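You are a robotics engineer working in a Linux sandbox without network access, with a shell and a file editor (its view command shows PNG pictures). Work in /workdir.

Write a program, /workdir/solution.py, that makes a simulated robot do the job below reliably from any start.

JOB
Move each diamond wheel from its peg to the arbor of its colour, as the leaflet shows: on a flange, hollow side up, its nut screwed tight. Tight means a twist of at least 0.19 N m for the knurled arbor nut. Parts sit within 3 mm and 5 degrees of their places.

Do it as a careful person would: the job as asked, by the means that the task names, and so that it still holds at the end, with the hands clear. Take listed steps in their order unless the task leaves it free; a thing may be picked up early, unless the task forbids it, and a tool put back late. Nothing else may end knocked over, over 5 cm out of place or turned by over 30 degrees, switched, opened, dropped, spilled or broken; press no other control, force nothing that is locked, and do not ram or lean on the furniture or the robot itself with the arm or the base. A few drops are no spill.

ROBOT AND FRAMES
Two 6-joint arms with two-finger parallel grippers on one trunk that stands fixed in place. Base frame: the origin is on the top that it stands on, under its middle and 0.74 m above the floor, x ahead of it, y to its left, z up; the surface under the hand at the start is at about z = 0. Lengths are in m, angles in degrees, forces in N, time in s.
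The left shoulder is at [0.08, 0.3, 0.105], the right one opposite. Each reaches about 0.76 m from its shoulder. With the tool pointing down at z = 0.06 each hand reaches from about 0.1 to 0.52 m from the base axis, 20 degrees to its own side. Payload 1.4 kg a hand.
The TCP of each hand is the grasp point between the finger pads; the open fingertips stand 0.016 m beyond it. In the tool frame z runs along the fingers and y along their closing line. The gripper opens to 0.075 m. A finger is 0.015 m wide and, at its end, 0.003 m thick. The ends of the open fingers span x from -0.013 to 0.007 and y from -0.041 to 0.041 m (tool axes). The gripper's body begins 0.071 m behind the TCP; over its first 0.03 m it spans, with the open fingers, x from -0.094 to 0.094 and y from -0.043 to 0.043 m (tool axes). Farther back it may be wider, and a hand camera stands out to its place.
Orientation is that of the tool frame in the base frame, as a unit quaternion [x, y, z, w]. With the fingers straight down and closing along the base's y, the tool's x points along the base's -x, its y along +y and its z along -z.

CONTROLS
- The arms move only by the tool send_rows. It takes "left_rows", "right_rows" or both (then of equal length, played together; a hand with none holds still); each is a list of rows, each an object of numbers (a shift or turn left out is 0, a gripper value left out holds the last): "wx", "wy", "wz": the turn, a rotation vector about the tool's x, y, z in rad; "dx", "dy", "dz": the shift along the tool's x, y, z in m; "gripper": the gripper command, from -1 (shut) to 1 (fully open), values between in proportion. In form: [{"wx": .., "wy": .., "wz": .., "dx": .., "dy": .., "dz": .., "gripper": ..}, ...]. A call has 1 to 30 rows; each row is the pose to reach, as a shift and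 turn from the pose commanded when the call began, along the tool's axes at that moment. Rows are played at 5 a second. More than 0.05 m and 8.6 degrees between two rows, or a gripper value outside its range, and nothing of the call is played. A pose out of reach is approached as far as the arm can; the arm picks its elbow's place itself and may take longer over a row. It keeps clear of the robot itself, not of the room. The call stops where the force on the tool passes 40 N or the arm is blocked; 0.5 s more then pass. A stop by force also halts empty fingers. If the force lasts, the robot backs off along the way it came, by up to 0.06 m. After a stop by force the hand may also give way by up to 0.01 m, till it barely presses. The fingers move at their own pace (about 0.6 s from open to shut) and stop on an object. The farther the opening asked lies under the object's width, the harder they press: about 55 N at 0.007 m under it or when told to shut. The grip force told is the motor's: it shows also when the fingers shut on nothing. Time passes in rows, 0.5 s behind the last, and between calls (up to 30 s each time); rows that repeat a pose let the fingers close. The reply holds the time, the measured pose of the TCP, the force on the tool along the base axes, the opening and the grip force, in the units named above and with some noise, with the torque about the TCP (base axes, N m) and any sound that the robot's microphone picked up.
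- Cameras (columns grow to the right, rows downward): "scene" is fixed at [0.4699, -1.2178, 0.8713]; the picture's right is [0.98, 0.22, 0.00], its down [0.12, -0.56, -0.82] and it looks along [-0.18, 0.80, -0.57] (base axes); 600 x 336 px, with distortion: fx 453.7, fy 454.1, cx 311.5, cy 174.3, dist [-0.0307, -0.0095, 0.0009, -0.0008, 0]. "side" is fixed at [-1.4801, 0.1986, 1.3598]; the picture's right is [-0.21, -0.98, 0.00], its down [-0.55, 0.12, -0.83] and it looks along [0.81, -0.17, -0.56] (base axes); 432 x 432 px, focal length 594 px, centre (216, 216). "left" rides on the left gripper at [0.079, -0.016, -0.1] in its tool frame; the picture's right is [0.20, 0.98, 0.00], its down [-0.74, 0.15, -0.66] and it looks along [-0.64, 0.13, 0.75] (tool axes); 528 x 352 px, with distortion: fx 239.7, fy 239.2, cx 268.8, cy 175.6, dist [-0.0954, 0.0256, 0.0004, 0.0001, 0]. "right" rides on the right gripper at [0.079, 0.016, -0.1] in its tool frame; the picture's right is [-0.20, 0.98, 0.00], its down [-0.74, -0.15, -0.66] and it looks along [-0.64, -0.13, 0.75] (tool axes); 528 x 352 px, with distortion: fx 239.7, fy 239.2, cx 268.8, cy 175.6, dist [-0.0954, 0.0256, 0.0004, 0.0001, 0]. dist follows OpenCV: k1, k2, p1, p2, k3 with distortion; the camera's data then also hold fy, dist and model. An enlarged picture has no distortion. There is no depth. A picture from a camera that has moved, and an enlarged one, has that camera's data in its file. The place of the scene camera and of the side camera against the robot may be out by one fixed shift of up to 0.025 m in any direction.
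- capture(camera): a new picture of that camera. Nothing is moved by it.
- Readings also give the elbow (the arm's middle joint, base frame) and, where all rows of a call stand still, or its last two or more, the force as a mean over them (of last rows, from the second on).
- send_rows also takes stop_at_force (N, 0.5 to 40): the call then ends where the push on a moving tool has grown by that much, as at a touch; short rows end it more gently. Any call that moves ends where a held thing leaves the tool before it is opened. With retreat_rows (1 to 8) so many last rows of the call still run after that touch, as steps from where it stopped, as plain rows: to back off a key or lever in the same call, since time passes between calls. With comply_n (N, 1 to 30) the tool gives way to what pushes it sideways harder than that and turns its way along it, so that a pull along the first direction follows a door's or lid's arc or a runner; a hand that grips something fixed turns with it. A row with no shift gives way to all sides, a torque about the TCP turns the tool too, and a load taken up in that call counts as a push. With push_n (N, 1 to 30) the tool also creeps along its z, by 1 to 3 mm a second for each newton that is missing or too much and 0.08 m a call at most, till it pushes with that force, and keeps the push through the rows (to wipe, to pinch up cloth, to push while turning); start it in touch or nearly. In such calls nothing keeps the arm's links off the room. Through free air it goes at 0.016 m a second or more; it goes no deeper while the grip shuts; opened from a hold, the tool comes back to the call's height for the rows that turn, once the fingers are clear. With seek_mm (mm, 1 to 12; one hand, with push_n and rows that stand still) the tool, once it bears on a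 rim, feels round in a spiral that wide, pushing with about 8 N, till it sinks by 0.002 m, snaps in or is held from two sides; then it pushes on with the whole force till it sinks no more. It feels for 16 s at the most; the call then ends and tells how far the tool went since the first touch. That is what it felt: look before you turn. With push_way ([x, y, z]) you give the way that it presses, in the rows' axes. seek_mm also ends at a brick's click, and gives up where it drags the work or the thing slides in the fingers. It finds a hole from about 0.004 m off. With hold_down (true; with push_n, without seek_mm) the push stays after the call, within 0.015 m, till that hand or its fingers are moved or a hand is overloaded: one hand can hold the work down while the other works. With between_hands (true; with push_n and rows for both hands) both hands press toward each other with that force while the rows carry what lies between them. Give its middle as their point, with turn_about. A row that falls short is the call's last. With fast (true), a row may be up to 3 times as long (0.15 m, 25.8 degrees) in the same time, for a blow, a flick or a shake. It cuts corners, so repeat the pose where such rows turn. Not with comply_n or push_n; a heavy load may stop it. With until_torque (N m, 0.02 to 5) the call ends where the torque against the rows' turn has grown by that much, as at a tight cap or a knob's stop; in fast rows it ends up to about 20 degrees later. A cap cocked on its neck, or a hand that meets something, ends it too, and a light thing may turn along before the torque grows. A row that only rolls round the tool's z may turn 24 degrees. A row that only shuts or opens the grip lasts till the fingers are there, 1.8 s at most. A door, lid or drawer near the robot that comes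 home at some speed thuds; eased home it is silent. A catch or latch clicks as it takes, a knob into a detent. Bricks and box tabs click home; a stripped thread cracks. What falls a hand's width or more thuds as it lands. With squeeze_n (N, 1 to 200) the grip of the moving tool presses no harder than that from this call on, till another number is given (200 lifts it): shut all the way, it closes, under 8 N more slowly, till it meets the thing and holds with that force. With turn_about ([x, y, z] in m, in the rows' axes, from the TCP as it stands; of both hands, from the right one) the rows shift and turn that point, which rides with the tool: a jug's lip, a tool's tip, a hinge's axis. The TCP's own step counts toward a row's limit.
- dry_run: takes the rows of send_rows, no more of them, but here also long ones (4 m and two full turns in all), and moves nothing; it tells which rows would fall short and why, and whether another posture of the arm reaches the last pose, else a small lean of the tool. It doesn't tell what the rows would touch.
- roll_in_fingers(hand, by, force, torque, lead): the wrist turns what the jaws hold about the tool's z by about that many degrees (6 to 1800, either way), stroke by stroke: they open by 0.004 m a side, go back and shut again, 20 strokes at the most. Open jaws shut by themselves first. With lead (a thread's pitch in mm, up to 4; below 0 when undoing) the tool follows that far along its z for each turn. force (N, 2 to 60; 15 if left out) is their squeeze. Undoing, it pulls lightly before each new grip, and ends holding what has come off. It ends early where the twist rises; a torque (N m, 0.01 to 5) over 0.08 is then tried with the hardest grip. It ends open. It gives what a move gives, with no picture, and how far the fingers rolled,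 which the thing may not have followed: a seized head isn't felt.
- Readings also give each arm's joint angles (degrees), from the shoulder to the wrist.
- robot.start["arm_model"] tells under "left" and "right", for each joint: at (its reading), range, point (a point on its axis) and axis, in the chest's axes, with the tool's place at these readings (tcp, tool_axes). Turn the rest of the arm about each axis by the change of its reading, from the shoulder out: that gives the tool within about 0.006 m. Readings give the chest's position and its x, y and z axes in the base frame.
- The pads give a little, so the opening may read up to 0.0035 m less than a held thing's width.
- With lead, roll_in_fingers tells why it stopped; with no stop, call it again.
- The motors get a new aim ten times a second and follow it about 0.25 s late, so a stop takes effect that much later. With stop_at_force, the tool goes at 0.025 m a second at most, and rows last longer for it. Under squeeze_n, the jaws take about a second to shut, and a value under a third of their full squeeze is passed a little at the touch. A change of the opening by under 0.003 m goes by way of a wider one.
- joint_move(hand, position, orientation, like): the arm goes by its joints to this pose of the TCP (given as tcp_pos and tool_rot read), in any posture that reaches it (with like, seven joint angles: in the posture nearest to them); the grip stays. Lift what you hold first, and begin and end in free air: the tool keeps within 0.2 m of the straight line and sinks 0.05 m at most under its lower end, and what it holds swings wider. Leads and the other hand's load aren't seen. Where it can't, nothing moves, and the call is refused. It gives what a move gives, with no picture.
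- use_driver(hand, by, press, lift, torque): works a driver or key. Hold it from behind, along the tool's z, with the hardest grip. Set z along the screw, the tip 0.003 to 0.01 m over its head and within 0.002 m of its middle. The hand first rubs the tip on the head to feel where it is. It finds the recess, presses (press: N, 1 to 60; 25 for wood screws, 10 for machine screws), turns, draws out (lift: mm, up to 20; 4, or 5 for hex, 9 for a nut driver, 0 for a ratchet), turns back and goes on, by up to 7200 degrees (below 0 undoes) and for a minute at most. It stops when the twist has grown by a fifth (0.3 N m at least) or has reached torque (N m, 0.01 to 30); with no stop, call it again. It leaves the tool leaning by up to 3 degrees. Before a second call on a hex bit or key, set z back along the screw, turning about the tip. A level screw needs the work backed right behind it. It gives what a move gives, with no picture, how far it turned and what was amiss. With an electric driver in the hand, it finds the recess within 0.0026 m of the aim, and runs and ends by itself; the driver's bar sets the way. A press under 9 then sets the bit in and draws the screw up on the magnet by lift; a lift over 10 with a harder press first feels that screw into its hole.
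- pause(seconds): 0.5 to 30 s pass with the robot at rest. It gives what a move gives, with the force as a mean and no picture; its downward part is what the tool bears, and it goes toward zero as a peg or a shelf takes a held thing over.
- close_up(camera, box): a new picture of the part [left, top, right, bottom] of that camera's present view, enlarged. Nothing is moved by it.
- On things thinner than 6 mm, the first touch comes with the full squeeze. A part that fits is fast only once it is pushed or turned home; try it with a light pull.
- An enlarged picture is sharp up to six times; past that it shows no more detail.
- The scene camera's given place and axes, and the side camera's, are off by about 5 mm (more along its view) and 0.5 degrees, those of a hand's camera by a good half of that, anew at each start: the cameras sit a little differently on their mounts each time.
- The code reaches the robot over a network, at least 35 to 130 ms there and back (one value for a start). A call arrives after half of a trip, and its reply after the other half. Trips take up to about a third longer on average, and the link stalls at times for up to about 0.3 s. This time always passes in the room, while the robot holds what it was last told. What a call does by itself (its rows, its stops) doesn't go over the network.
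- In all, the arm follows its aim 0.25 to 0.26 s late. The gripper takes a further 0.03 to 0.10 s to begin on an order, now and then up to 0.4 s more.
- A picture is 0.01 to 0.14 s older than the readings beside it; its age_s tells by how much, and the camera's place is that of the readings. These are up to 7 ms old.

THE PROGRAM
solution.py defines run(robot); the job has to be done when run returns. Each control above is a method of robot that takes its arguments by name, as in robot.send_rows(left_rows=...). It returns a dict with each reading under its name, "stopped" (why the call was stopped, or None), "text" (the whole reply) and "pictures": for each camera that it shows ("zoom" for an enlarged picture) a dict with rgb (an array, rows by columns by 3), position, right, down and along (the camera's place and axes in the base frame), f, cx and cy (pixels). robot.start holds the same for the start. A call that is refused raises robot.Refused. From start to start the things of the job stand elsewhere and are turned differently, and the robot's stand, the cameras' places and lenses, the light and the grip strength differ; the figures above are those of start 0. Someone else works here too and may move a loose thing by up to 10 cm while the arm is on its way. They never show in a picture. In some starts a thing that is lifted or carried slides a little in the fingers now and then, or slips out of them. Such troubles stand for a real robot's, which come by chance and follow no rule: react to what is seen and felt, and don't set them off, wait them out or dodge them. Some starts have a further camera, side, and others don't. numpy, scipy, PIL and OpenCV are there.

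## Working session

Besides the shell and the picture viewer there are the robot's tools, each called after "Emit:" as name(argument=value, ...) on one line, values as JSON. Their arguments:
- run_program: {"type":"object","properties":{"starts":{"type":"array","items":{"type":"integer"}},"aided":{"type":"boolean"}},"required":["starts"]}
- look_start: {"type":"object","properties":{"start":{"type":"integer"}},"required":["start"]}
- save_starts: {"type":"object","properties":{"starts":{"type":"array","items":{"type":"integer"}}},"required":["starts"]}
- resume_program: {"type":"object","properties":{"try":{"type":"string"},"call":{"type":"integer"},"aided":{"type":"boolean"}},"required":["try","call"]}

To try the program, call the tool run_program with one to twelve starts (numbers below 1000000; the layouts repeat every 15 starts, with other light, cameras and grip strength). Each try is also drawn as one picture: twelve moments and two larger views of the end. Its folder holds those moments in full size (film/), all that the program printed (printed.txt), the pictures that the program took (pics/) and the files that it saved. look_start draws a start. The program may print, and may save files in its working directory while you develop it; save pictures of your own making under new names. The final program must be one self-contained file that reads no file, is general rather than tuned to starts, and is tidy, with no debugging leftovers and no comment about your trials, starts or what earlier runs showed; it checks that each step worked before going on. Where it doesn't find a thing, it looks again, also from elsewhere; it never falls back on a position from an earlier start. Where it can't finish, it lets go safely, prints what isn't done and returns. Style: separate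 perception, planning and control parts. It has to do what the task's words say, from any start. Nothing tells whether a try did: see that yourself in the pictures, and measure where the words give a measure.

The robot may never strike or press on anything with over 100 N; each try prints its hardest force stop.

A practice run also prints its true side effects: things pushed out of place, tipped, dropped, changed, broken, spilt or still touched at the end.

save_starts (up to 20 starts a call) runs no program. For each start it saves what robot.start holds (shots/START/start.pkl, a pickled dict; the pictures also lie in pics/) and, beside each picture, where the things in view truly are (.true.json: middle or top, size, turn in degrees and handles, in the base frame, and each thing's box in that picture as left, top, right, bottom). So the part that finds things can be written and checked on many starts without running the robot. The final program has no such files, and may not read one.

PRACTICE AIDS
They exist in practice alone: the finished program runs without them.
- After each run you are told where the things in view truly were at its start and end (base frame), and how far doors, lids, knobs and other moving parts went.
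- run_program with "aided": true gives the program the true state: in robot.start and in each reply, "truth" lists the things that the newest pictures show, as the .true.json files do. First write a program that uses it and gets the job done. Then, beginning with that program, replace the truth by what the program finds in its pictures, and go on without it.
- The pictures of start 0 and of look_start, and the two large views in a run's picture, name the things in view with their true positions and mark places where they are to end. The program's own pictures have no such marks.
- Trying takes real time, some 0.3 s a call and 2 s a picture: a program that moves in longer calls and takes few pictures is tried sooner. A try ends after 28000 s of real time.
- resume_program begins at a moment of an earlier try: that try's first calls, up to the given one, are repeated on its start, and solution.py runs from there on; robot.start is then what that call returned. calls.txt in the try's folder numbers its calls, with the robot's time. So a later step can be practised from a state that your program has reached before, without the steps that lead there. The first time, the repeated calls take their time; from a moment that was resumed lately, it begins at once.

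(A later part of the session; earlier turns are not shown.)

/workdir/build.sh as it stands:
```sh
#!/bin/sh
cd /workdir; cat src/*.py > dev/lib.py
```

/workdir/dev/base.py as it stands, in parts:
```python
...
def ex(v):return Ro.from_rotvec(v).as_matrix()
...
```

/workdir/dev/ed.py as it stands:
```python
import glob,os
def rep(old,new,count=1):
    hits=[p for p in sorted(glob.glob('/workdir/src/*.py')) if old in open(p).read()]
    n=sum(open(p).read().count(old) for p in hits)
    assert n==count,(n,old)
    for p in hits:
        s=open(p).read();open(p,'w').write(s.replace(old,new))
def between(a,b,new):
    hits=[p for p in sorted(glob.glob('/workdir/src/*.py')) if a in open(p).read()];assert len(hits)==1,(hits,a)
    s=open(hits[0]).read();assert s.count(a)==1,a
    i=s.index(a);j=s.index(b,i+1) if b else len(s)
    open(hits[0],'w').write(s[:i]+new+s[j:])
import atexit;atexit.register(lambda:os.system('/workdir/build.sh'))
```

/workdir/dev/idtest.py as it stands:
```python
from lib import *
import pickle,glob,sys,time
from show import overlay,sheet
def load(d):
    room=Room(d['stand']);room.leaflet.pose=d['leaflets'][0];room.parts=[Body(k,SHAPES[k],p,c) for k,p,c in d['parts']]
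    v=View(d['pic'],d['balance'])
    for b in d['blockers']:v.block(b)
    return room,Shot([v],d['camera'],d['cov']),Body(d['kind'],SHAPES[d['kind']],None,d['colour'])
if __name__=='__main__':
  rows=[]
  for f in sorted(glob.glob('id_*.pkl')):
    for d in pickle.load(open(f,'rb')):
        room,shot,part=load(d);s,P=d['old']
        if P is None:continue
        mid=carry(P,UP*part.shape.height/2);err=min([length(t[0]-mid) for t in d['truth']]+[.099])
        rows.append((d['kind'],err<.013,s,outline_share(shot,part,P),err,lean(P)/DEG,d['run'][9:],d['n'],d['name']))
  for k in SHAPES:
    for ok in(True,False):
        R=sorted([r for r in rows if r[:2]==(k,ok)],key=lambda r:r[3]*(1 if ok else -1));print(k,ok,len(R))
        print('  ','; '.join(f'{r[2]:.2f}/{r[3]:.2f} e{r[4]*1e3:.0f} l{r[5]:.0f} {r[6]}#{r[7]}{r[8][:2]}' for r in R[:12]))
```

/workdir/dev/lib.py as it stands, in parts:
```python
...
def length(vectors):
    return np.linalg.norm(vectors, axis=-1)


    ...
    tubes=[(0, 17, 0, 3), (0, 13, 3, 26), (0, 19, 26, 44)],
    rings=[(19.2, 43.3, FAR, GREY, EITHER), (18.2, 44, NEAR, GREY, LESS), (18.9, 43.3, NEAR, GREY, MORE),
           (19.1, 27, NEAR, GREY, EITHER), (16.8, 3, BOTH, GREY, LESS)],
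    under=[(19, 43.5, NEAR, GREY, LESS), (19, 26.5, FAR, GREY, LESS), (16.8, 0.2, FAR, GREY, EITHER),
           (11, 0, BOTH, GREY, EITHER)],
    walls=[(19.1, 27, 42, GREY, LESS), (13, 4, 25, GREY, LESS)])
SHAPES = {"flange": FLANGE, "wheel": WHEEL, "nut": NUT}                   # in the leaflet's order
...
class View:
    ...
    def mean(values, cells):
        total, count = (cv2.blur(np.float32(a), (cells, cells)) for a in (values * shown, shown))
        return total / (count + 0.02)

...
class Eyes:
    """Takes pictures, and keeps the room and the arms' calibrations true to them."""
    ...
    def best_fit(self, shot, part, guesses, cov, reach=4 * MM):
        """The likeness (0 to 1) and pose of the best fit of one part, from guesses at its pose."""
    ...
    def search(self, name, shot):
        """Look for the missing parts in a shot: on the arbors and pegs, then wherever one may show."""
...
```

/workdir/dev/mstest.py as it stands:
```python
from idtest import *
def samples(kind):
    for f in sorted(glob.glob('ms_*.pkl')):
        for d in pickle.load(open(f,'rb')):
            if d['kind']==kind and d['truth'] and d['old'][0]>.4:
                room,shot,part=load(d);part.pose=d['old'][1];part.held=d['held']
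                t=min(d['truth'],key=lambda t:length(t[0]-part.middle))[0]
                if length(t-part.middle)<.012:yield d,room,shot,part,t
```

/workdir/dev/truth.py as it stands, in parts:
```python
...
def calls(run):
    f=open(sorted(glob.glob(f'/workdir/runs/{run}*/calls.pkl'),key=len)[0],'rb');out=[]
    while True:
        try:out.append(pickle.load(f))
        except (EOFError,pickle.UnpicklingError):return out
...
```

```bash
cd /workdir/dev; python - <<'E'
from ed import *
rep('''    rings=[(19.2, 43.3, FAR, GREY, EITHER), (18.2, 44, NEAR, GREY, LESS), (18.9, 43.3, NEAR, GREY, MORE),
           (19.1, 27, NEAR, GREY, EITHER), (16.8, 3, BOTH, GREY, LESS)],''','''    rings=[(19, 43.1, FAR, GREY, EITHER), (18, 43.9, NEAR, GREY, LESS), (18.7, 43.2, NEAR, GREY, MORE),
           (18.9, 26.7, NEAR, GREY, EITHER), (16.7, 3.1, BOTH, GREY, LESS)],''')
rep('walls=[(19.1, 27, 42','walls=[(19, 27, 42')
E
sed -i '/^rings,walls=/,$d' ringfit.py; python ringfit.py; python - <<'E'
from mstest import *
np.set_printoptions(precision=2,suppress=True)
for k in SHAPES:
    R={}
    for d,room,shot,part,t in samples(k):
        s,part.pose=Eyes(None,room,[]).best_fit(shot,part,d['guesses'],d['pcov'],5*MM)
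        R.setdefault((part.held,abs(part.at[1])<.02 and abs(part.at[0])<.15),[]).append((s,length(t-part.middle)*1e3,(t-part.middle)[2]*1e3))
    for g in sorted(R):a=np.array(R[g]);print(k,'held' if g[0] else 'free','arbor' if g[1] else 'away',len(a),np.percentile(a[:,0],[0,10,50]),np.percentile(a[:,1],[50,90,100]),a[:,2].mean().round(1))
E
```

```text
19 [ 0.23 -0.11  0.05  0.09 -0.68 -0.01  0.74] [0.67 0.3  0.51 0.35 0.75 0.05 0.06] 0.6633270486092292
flange free away 21 [0.67 0.7  0.79] [1.62 2.25 4.64] -0.6
flange free arbor 18 [0.82 0.85 0.9 ] [0.44 0.56 0.64] -0.1
flange held away 2 [0.8  0.81 0.87] [2.73 3.12 3.22] -0.5
flange held arbor 36 [0.72 0.75 0.78] [0.81 1.84 2.13] 0.5
wheel free away 17 [0.72 0.75 0.85] [0.34 1.43 2.09] -0.3
wheel free arbor 14 [0.66 0.67 0.74] [0.48 0.69 0.92] -0.1
wheel held arbor 28 [0.73 0.76 0.8 ] [0.6  0.98 1.27] -0.1
nut free away 27 [0.64 0.78 0.82] [ 1.95  4.02 10.35] -1.5
nut free arbor 15 [0.58 0.6  0.71] [1.17 2.42 3.23] -1.1
nut held away 2 [0.74 0.75 0.81] [8.56 9.16 9.31] -1.7
nut held arbor 19 [0.66 0.67 0.74] [0.77 1.12 2.38] -0.1
```

```bash
cd /workdir; W=170 ./lg 014_start3 403 442 "look r|trim"
```

```text
#403 t718 LOAD nut True 0.61 [ -4.4 -11.9 80.3] slip [-0.51 2. 0.31] [ 4.8 0.7 -5.5] lean 2.79 true-seen [ 2.3 4.8 -2.2] tilt 1 yaw -171.0
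#403 t718 == thread_on
#404 t721  mv r [ 0.7 0.3 2.3 -5.3 1. 0.2] err [ 0. 1.1 0.1 1. -0.2 -0.1] [-2.2 -3.6 -7. ] F [3.7, 1.0, -2.3] tw -0.06 w 36.7
#406 t721 LOAD nut True 0.56 [-2.4 -4.7 68.2] slip [-0.02 0.04 0.01] [ 0.1 0.1 -0.2] lean 1.74 true-seen [ 3.5 4.8 -2.2] tilt 0 yaw -171.0
#407 t724  mv r [ 0. 0. 0. -1.2 0. 0. ] err [-0.2 0. 0. 1.2 -0.1 0.1] [-1.3 -4.5 -1.8] F [-0.3, -0.5, -1.5] tw -0.04 w 36.7
#408 t726  mv r [ 0. 0. 0. -1.2 0. 0. ] err [ 0. -0.1 0.1 1.1 0. -0. ] [-1.6 -4.3 -1.7] F [0.9, 0.6, -0.9] tw -0.03 w 36.7
#409 t728  mv r [ 0. 0. 0. -1.2 0. 0. ] err [ 0. -0. -0.1 1.2 0.2 0.1] [-1.5 -4.4 -1.4] F [-0.7, 0.0, -1.3] tw -0.07 w 36.7
#410 t730  mv r [ 0. 0. 0. -1.2 0. 0. ] err [-0. 0. -0. 1.2 -0. -0. ] [-1.6 -4.2 -1.7] F [-1.0, 0.5, 0.6] tw -0.04 w 36.7
#411 t732  mv r [ 0. 0. 0. -1.1 0. 0. ] err [-0. -0. 0. 1.1 -0.1 -0.1] [-1.9 -4.1 -1.6] F [0.9, 0.4, -0.8] tw -0.05 w 36.7
#412 t734  mv r [ 0. 0. 0. -1.1 0. 0. ] err [-0. 0. -0. 1.1 0. 0.1] [-1.4 -4.1 -1.6] F [-0.4, 0.6, 1.2] tw -0.02 w 36.7
#413 t736  mv r [ 0. 0. 0. -1.1 0. 0. ] err [ 0.1 0. 0. 1.1 0. -0. ] [-1.9 -3.9 -1.7] F [-0.6, -0.4, 1.6] tw -0.03 w 36.7
#414 t738  mv r [ 0. 0. 0. -1.1 0. 0. ] err [-0. -0.1 0.1 1. 0. -0. ] [-1.4 -4. -1.5] F [-2.0, -0.4, -0.6] tw -0.02 w 36.7
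#415 t741  mv r [0. 1.9 0. 0. 0. 0. ] err [ 0.1 0.4 0. -0.2 -0. 0.1] [-0.2 0.9 -1.5] F [1.3, 1.1, 0.5] tw -0.05 w 36.7
#415 t741 == lower
#416 t743  mv r [ 0.2 -2.2 3.6 -4.8 0.5 -0.1] err [-0.1 -1.2 0.2 1.2 -0.4 0. ] [-2.8 -4.5 2.8] F [-5.6, -3.9, 2.4] tw 0.13 w 36.7
#417 t745  mv r [ 0. 1.3 0.2 -1.7 0.4 -0.2] err [-0. -1.3 -0.2 1.6 -0.4 0.3] [-2.7 -4.4 4.7] F [-4.1, -3.5, 4.0] tw 0.11 w 36.7
#418 t747  mv r [ 0.1 1.4 0.6 -2.1 0.4 -0.2] err [ 0. -1.3 -0.6 2.1 -0.2 0.3] [-2.7 -4.4 6.6] F [-3.8, -3.3, 6.4] tw 0.08 w 36.7
#419 t748  jaws 62.0 61.9
#421 t748 MEASURE nut True 0.52 [-0.6 -0.4 55.4] moved [-0.6 -0.4 0.4] lean 0.76 seat red arbor true-seen [ 0.8 -0.1 -0.4] tilt 0 yaw -171.0
#421 t748 STEP nut
#421 t748 == screw
#421 t748  route 3 [22. 11. 93. 78. 2. 12.] 0.2s
#422 t752  mv r [ -2.5 26.3 -36.2 44.8 -1. 12.6] err [ 0.1 -0. -0. -1.6 0.4 0.1] [ 3.2 6.1 -0.6] F [-1.5, -0.7, -1.7] tw -0.07 w 55.6
#423 t755  mv r [-0.2 0.5 6.8 -5.6 -0.4 -0.2] err [ 0.1 -0.3 -0.2 -5.4 0.2 -0. ] [ 9.5 21.6 -0.1] F [0.7, -0.4, -2.2] tw -0.07 w 55.6
#424 t756  jaws 56.0 55.6
#425 t761  mv r [ 10.7 -8.2 10.1 4.2 -0.4 -101.7] err [ 1.2 -0.8 -0.2 -7.8 -5.3 2.4] [-14.2 36.3 3.3] F [-3.5, 5.8, -1.7] tw 0.31 w 55.6
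#426 t763  mv r [0. 0. 0. 3. 3. 0.] err [ 0.2 0.1 -0.1 -3.1 -3.1 -0.2] [-6.8 15.3 -0.1] F [-1.4, 0.5, -1.7] tw 0.03 w 55.6
#427 t766  mv r [0. 0. 0. 3. 3. 0.] err [ 0.1 -0.1 0.1 -3. -2.9 0.1] [-6.2 13.9 -0.1] F [-1.0, 1.1, -0.8] tw 0.04 w 55.6
#428 t769  mv r [0. 0. 0. 3. 3. 0.] err [ 0. 0.1 -0.1 -2.7 -2.9 -0.1] [-6.1 13.7 -0.3] F [-0.2, 1.7, -1.0] tw 0.02 w 55.6
#429 t771  mv r [0. 0. 0. 3. 3. 0.] err [ 0.2 -0.1 0.1 -3. -2.6 0.1] [-6.3 13.5 -0.1] F [-3.0, 1.2, -1.9] tw 0.08 w 55.6
#430 t774  mv r [0. 0.5 0. 3. 3. 0. ] err [ 0.5 -0.2 -0.2 -2.7 -2.1 0. ] [-6.2 14.1 1.7] F [-1.8, 3.7, -0.8] tw 0.08 w 55.6
#431 t777  mv r [0. 0.5 0. 3. 3. 0. ] err [ 0.6 0. -0.4 -2.4 -2. -0. ] [-6.5 13.8 1.5] F [-0.3, 5.2, 0.8] tw 0.04 w 55.6
#432 t780  mv r [0. 0.6 0. 3. 3. 0. ] err [ 0.9 0.1 -0.4 -2.3 -1.5 -0. ] [-6.7 13.5 1.2] F [-1.0, 5.6, 1.1] tw 0.13 w 55.6
#433 t783  mv r [0. 0.7 0. 3. 3. 0. ] err [ 0.7 -0. -0.5 -2.1 -1.7 -0.1] [-6.9 12.8 1.4] F [-3.0, 3.4, -1.8] tw 0.08 w 55.6
#434 t786  jaws 0.0 0.0
#435 t788  jaws 56.0 55.6
#435 t788 PRINT Setback: the fingers did not close on the nut.
#435 t788 STEP
#436 t790  mv r [ 0.1 -0.5 -6.8 7.3 0. 0.1] err [-0. -0.2 -0. 2.6 2. -0.2] [ 3.8 -11.4 1.6] F [-2.3, -0.2, -0.5] tw -0.1 w 56.0
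#436 t790 STEP nut
#436 t790 == screw
#436 t790  route 3 [22. 11. 93. 78. 2. 12.] 0.1s
#437 t796  mv r [-14.8 7.2 -7.5 6.4 -5.6 100.3] err [-0. 0.3 -0.1 2.3 1.4 -0. ] [ 0.4 -10.2 0.6] F [-1.5, 0.2, -0.3] tw -0.01 w 56.0
#438 t799  mv r [-0. 0.2 6.8 -9.5 -1.4 -0. ] err [ 0. 0.2 -0.2 -2.3 1.2 0.1] [ 7.4 8.3 -1.6] F [0.4, 1.5, -0.2] tw -0.02 w 56.0
#439 t800  jaws 56.0 56.0
#440 t805  mv r [ 10.9 -8.8 10.2 0.8 -1.7 -101.7] err [ 0.6 -0.4 -0.1 -1.9 -0.8 1.7] [-3.3 8.6 1.9] F [-1.4, 0.2, -0.5] tw 0.09 w 56.0
#441 t808  mv r [0. 0.6 0. 1.8 1.6 0. ] err [-0.1 -0.2 -0.1 2.3 4. -0.2] [ 9.6 -11.2 5. ] F [-2.0, 0.6, -0.4] tw -0.02 w 56.0
#442 t811  mv r [ 0. 0. 0. -2.2 -3. 0. ] err [-0.2 -0. 0. -1.4 1.1 -0.1] [5. 4.4 1. ] F [-0.7, 0.1, -1.0] tw -0.02 w 56.0
```

```bash
cd /workdir/dev; python - <<'E'
import pickle,glob,numpy as np,re
np.set_printoptions(precision=2,suppress=True,linewidth=200)
for d in sorted(glob.glob('../runs/01[24]*')):
    L=[pickle.load(open(f,'rb')).arms[0].lead.ravel() for f in sorted(glob.glob(d+'/o/*job.pkl'))]
    if L:L=np.degrees(L);print(d[-11:],np.median(L,0),np.ptp(L,axis=0).max().round(1))
E=[]
for d in sorted(glob.glob('../runs/01[24]*')):
    prev=''
    for l in open(d+'/log.txt'):
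        m=re.search(r'mv \w \[(.*?)\] err \[(.*?)\] \[(.*?)\]',l)
        if m and ' route' in prev:E.append(np.r_[np.array(m.group(2).split(),float),np.array(m.group(3).split(),float)])
        prev=l
print(np.percentile(E,[0,1,10,50,90,99,100],axis=0))
E
```

```text
/012_start0 [-0.51 -1.34 -1.2  -0.98 -0.84 -0.66  0.62  1.07  0.94  1.17  0.93  0.91] 1.6
/014_start1 [-0.57 -1.83 -0.51 -1.88 -1.05 -0.82  0.44  1.23  0.59  1.42  1.03  0.89] 1.2
014_start11 [-0.48 -1.57 -1.61 -0.84 -0.91 -0.88  0.44  1.2   0.46  1.9   1.13  0.96] 1.0
014_start12 [-0.79 -1.19 -1.21 -1.14 -1.08 -0.92  0.62  0.96  0.8   1.62  1.03  0.89] 1.7
/014_start2 [-0.58 -1.89 -1.29 -0.9  -1.18 -0.91  0.63  1.03  0.42  1.68  0.7   0.93] 1.4
/014_start3 [-0.67 -1.78 -1.13 -1.38 -1.35 -0.83  0.64  0.98  0.79  1.72  1.16  0.84] 8.4
/014_start4 [-0.61 -1.99 -1.49 -0.97 -1.23 -0.65  0.65  1.18  0.65  1.56  1.17  0.69] 1.4
/014_start7 [-0.71 -1.88 -2.45 -1.24 -1.39 -0.69  0.7   3.08  0.54  1.99  1.27  0.85] 5.7
/014_start9 [-0.55 -1.53 -1.23 -1.02 -1.27 -0.8   0.53  1.11  0.74  1.15  1.23  0.81] 1.4
[[ -1.4   -1.4   -2.8   -3.9   -1.5   -0.9   -9.8  -10.2  -31.  ]
 [ -0.6   -1.3   -1.49  -1.7   -1.2   -0.7   -6.94  -6.86  -9.53]
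 [ -0.3   -0.6   -0.5   -0.6   -0.4   -0.3   -1.97  -2.17  -3.5 ]
 [  0.     0.     0.     0.     0.     0.     0.    -0.2   -0.2 ]
 [  0.2    0.5    0.6    0.6    0.3    0.3    1.6    2.     4.01]
 [  0.79   1.     2.09   1.59   0.8    0.7    4.96   6.    14.66]
 [  1.8    2.5    3.5    2.4    1.7    1.1    8.8    8.6   19.1 ]]
```

```bash
cd /workdir/dev; python - <<'E'
import truth as TR,re,collections
c=collections.Counter();ex={}
for r in ('014_start11','014_start1','014_start7','014_start9'):
    C=TR.calls(r)
    for n,(k,kw,rep) in enumerate(C):
        if isinstance(rep,str):continue
        for l in rep['text'].split('\n'):
            if not re.match(r'(left_|right_|chest|time|truth)',l):
                key=k+' '+re.sub(r'[-\d.]+','N',l)[:260];c[key]+=1;ex[key]=(r,n)
for k,v in c.most_common(30):print(v,k,ex[k])
E
cd ..; W=150 ./lg 014_start7 215 275 "look r|trim|jaws" | head -60
```

```text
655 send_rows right joints allow a turn about the tool's z of: [N, N] ('014_start9', 373)
371 close_up N times; it has an f, cx and cy of its own ('014_start9', 547)
222 send_rows left joints allow a turn about the tool's z of: [N, N] ('014_start9', 548)
221 capture taken ('014_start9', 546)
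211 send_rows stops so far: N ('014_start11', 384)
85 send_rows stops so far: N, the hardest at N N ('014_start7', 478)
23 send_rows right hand out of reach, approached as far as the arm can: row N (row N: the arm would meet the robot's body; short by N m and N degrees) ('014_start1', 96)
17 joint_move stops so far: N ('014_start11', 161)
5 joint_move stopped (right hand): the arm was blocked (hand on the robot's body); the commanded pose is now the measured one ('014_start11', 161)
4 send_rows stopped in row N (left hand): the held thing left the tool; the commanded pose is now the measured one ('014_start9', 461)
3 send_rows stopped in row N (right hand): the force on the tool passed its limit at N N (the readings are from after the stop); the commanded pose is now the measured one ('014_start7', 384)
3 joint_move stops so far: N, the hardest at N N ('014_start7', 385)
2 send_rows heard: thud ('014_start9', 461)
#217 t388  mv r [-13.4 1.5 -1. -0.1 0.3 189. ] err [ 0.1 -0.3 -0.1 -0.1 0.4 -0.3] [0.8 0. 2. ] F [-2.6, -1.2, 0.7] tw -0.04 w 37.2
#220 t397  mv r [ 13.5 -1. 1.1 0. -0.6 -188.8] err [-0.2 0. 0.1 0. -0.1 -0.2] [ 0.2 -1. -0.7] F [-1.6, 0.4, -1.8] tw 0.0 w 56.1
#223 t408  mv r [-13.4 1.1 -0.7 -0.5 0.4 189.2] err [-0. -0.3 -0. -0.2 0.6 -0.8] [ 1.7 -0.9 1.5] F [-1.3, -0.3, -0.4] tw -0.09 w 36.9
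#226 t417  mv r [ 13.6 -1. 1. 0.2 -0.9 -188.2] err [ 0.1 -0.1 0.3 -0.2 0.1 0.1] [-0.5 -0.2 -0.8] F [1.0, 0.2, -1.0] tw -0.01 w 56.1
#229 t428  mv r [-13.6 1.2 -1. -0.2 0.2 189. ] err [-0.1 -0.2 -0.1 -0.1 0.7 -0.8] [ 2. -1.3 1.6] F [1.3, -0.1, 0.4] tw -0.1 w 36.9
#232 t438  mv r [ 13.6 -0.9 1. 0.3 -1. -188.2] err [-0. 0.2 -0.1 0.4 0.1 0.1] [-0.3 -0.9 -0.3] F [4.3, 1.8, 1.2] tw 0.05 w 56.1
#235 t449  mv r [-13.5 1.1 -0.8 -0.4 0.3 189. ] err [ 0.2 -0.4 0.2 -0.6 0.9 -1.4] [ 1.2 -0.4 1.3] F [1.2, 1.1, 0.1] tw -0.26 w 37.2
#237 t455  mv r [ 7.4 11.6 -17.3 6.4 -1. -96.7] err [ 0. -0.1 -0.1 0.6 0.1 -0.1] [-1. -1.6 1.5] F [-2.8, -0.5, -2.4] tw 0.01 w 56.1
#238 t457  mv r [ 0. 0. 0. -0.5 0. 0. ] err [ 0. -0.1 0. 0.3 0. 0. ] [-1. -1. 0.8] F [1.7, -0.2, 0.3] tw -0.0 w 56.1
#241 t461 TWIST 0.8316350600347852
#243 t465  mv r [-0. 0.8 -8.6 7.8 0. -0. ] err [ 0.1 -0.2 0.1 0.2 0.1 -0.1] [-1. -0.7 0.8] F [-2.3, 0.0, -2.0] tw 0.0 w 56.1
#245 t465 MEASURE nut True 0.72 [130. -0.2 49.7] moved [ 0. -0.2 -0.3] lean 0.12 seat blue arbor true-seen [-0.7 0.2 0.3] tilt 0 yaw 33.0
#245 t465 STEP nut
#245 t465 PLAN nut [-167.1 103.1 23.9] -> red arbor None 0.3s
#245 t465 PLAN nut [-167.1 103.1 23.9] -> green arbor None 0.3s
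#245 t465 PLAN nut [349. 195.4 0. ] -> red arbor ('right', (1.51), (50.0), (62.0), ([ 3., 61., 37., 28., -3., -2.]), ([ 160., -140., 0.])) 0.6s
#245 t465 == take
#245 t465  route 4 [ 3. 61. 37. 28. -3. -2.] 0.3s
#246 t472  mv r [ -6.5 28. -25. -54.1 -3.9 -1.2] err [-0. -1. 1.7 -1.1 -0.1 -0.1] [-0.6 -0.4 2.3] F [-9.3, -0.2, -2.2] tw 0.0 w 62.1
#248 t472 MEASURE nut True 0.69 [347.9 194.1 1. ] moved [-1.1 -1.3 1. ] lean 0.11 seat None true-seen [ 0. 0.4 -1. ] tilt 0 yaw -34.0
#249 t475  mv r [ 0.1 -0.7 8. -7.1 0.2 0.3] err [-0.1 -1.2 -0.3 1.5 -0. -0.2] [-1.5 -2.7 10.7] F [3.1, -0.3, 4.1] tw 0.01 w 62.1
#250 t477  mv r [ 0. 1.5 0. -1.3 0. 0. ] err [-0.1 -1.5 -0. 1.4 -0. -0. ] [-1.7 -2.6 12.7] F [-11.7, -1.2, 1.7] tw 0.01 w 62.1
#251 t480  mv r [ 0. 1.5 0. -1.4 -0.4 0. ] err [-0. -1. -0.9 0.5 0.3 0. ] [ 2.3 1. 15.8] F [2.0, 0.3, 6.3] tw 0.02 w 62.1
#252 t482  mv r [0. 1.3 0. 0.3 0. 0. ] err [ 0. -0.7 -1.2 0.8 0.1 0.1] [ 1.4 1.6 14.3] F [-7.1, -0.1, 5.4] tw 0.02 w 62.1
#253 t485  mv r [0. 1.2 0. 0. 0. 0. ] err [ 0. 0. -2.3 1.6 0. 0. ] [ 1.3 1.8 12.1] F [5.5, 0.6, 9.0] tw 0.04 w 62.1
#254 t487  mv r [0. 1. 0. 0.6 0. 0. ] err [ 0. -1. 0. -0.4 -0.1 -0. ] [ 1. 2. 11.8] F [-18.6, -1.5, 0.8] tw 0.0 w 62.1
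#255 t490  mv r [0. 1. 0. 0.4 0. 0. ] err [ 0.1 -0.3 -1.3 0.4 0.1 0.1] [ 1.3 3.1 11.9] F [-0.3, -0.3, 7.7] tw -0.06 w 62.1
#256 t492  mv r [0. 0.9 0. 0.7 0. 0. ] err [ 0. 0.4 -2.4 1. 0.1 0.1] [ 2.6 3. 10.7] F [10.0, -1.2, 9.8] tw -0.0 w 62.1
#257 t495  mv r [0. 0.7 0. 1. 0. 0. ] err [ 0. -0.4 -0.8 -0.4 0. 0. ] [ 2.6 2.9 10.7] F [13.0, -0.9, 9.8] tw -0.01 w 62.1
#257 t495 PRINT Setback: the fingers did not get round the nut.
#257 t495 STEP
#258 t498  mv r [ -0. 4.5 -16.3 11.8 -0. -0. ] err [-0. 0.6 3.2 -2.5 -0. -0. ] [ 0.9 0.4 -22. ] F [-31.5, -3.2, 2.2] tw -0.07 w 62.1
#258 t498 STEP nut
#258 t498 PLAN nut [-167.1 103.1 23.9] -> red arbor None 0.2s
#258 t498 PLAN nut [-167.1 103.1 23.9] -> green arbor None 0.2s
#258 t498 PLAN nut [347.9 194.1 1. ] -> red arbor ('right', (1.51), (50.0), (62.0), ([ 3., 59., 39., 27., -3., -2.]), ([ 160., -140., 0.])) 0.5s
#258 t498 == take
#258 t498  route 2 [ 3. 59. 39. 27. -3. -2.] 0.0s
#259 t501  mv r [-0. -8.2 14.8 -8.8 0.1 -0. ] err [-0.1 -0.4 -0. -3.9 -0.1 -0. ] [ 8.8 8.6 14.8] F [3.5, -0.5, 1.8] tw -0.04 w 62.1
#261 t501 MEASURE nut False 0.33 [347.9 194.1 1. ] moved [0. 0. 0.] lean 0.11 seat None true-seen [ 0. 0.4 -1. ] tilt 0 yaw -34.0
#261 t501 STEP nut
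#261 t501  route 2 [ 0. 9. 74. 67. -3. -74.] 0.0s
#262 t506  mv r [ -2.1 -49.8 35.2 44.2 -0.4 -71.9] err [ 0.2 -1.2 2.8 -1.7 0.1 0.2] [-2.9 -1. -5.4] F [-5.5, 0.1, -3.4] tw 0.04 w 62.1
#264 t506  ident nut [244. 86. 22.] 0.56 (([246.6, 100. , 0. ]), (0.0)) true-seen [-1.2 -0.9 -0. ] tilt 0 yaw 46.0 0.3s
#264 t506 SEARCH missing [] 0.5s
#264 t506 PLAN nut [-167.1 103.1 23.9] -> red arbor None 0.2s
#264 t506 PLAN nut [-167.1 103.1 23.9] -> green arbor None 0.2s
#264 t506 PLAN nut [246.6 100. 0. ] -> red arbor ('right', (1.19), (20.0), (62.0), ([ 4., 54., 37., 66., -5., -16.]), ([ 0., 0., 55.])) 0.2s
#264 t506 == take
#264 t506  route 2 [ 4. 54. 37. 66. -5. -16.] 0.1s
#265 t512  mv r [ 3.5 45.9 -39.9 0.2 -1.9 57.4] err [ 0. 2.5 2.1 -1.2 0.1 0.1] [ -2.5 -2.8 -31. ] F [2.6, 0.4, -1.3] tw 0.02 w 62.1
#267 t512 MEASURE nut True 0.69 [248.9 102. 1. ] moved [2.3 2. 1. ] lean 0.11 seat None true-seen [-3.5 -2.9 -1. ] tilt 0 yaw 46.0
#268 t516  mv r [ 0. -3. 0. -0.8 0. 0. ] err [-0. 0.2 0.4 -2.3 0.1 0. ] [ 5.6 6. -1.8] F [-10.9, -0.1, -3.8] tw -0.04 w 62.1
#269 t518  mv r [0. 0. 0. 1.8 0. 0. ] err [-0.1 0. 0.6 -0.7 -0. 0. ] [ 0.9 0.3 -3.1] F [-6.9, 0.4, -2.0] tw 0.07 w 62.1
#270 t520  mv r [ 0. -1.4 0. 0. 0. 0. ] err [-0. -0.1 1.2 -0.4 0. -0. ] [-1. -2.1 -5.3] F [4.7, 0.2, 1.5] tw 0.03 w 62.1
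#271 t522  mv r [ 0.1 0.8 3.9 -3.8 -0.4 -0.1] err [-0. 1.6 0.9 -1.9 0.2 0. ] [ 2.6 1.5 -17.4] F [-9.5, 0.6, -2.9] tw 0.01 w 62.1
#272 t525  mv r [ 0. -1.8 0. 1.2 0. 0. ] err [-0.1 -0.1 0.9 0.6 -0. -0.1] [-3.4 -4.8 -3.6] F [-10.5, -0.8, -2.4] tw 0.02 w 62.1
#273 t527  mv r [ 0. -0.3 0. -1.4 -0.5 0. ] err [ 0. 0.1 1.7 -2.6 -0. 0. ] [ 2.5 3. -8.3] F [8.8, 0.5, 1.4] tw -0.01 w 62.1
#274 t530  mv r [ 0. -1. 0. 1.2 0. 0. ] err [-0.1 -0.4 1.7 -0.6 -0. 0. ] [-1.9 -3.1 -4.2] F [-13.1, -0.5, -2.8] tw 0.02 w 62.1
#275 t532  mv r [ 0. -0.4 0. -0.8 0. 0. ] err [ 0.1 0.4 1.2 -2.1 0.1 0.1] [ 2. 3.1 -7.5] F [-8.5, 0.1, -1.7] tw -0.01 w 62.1
```

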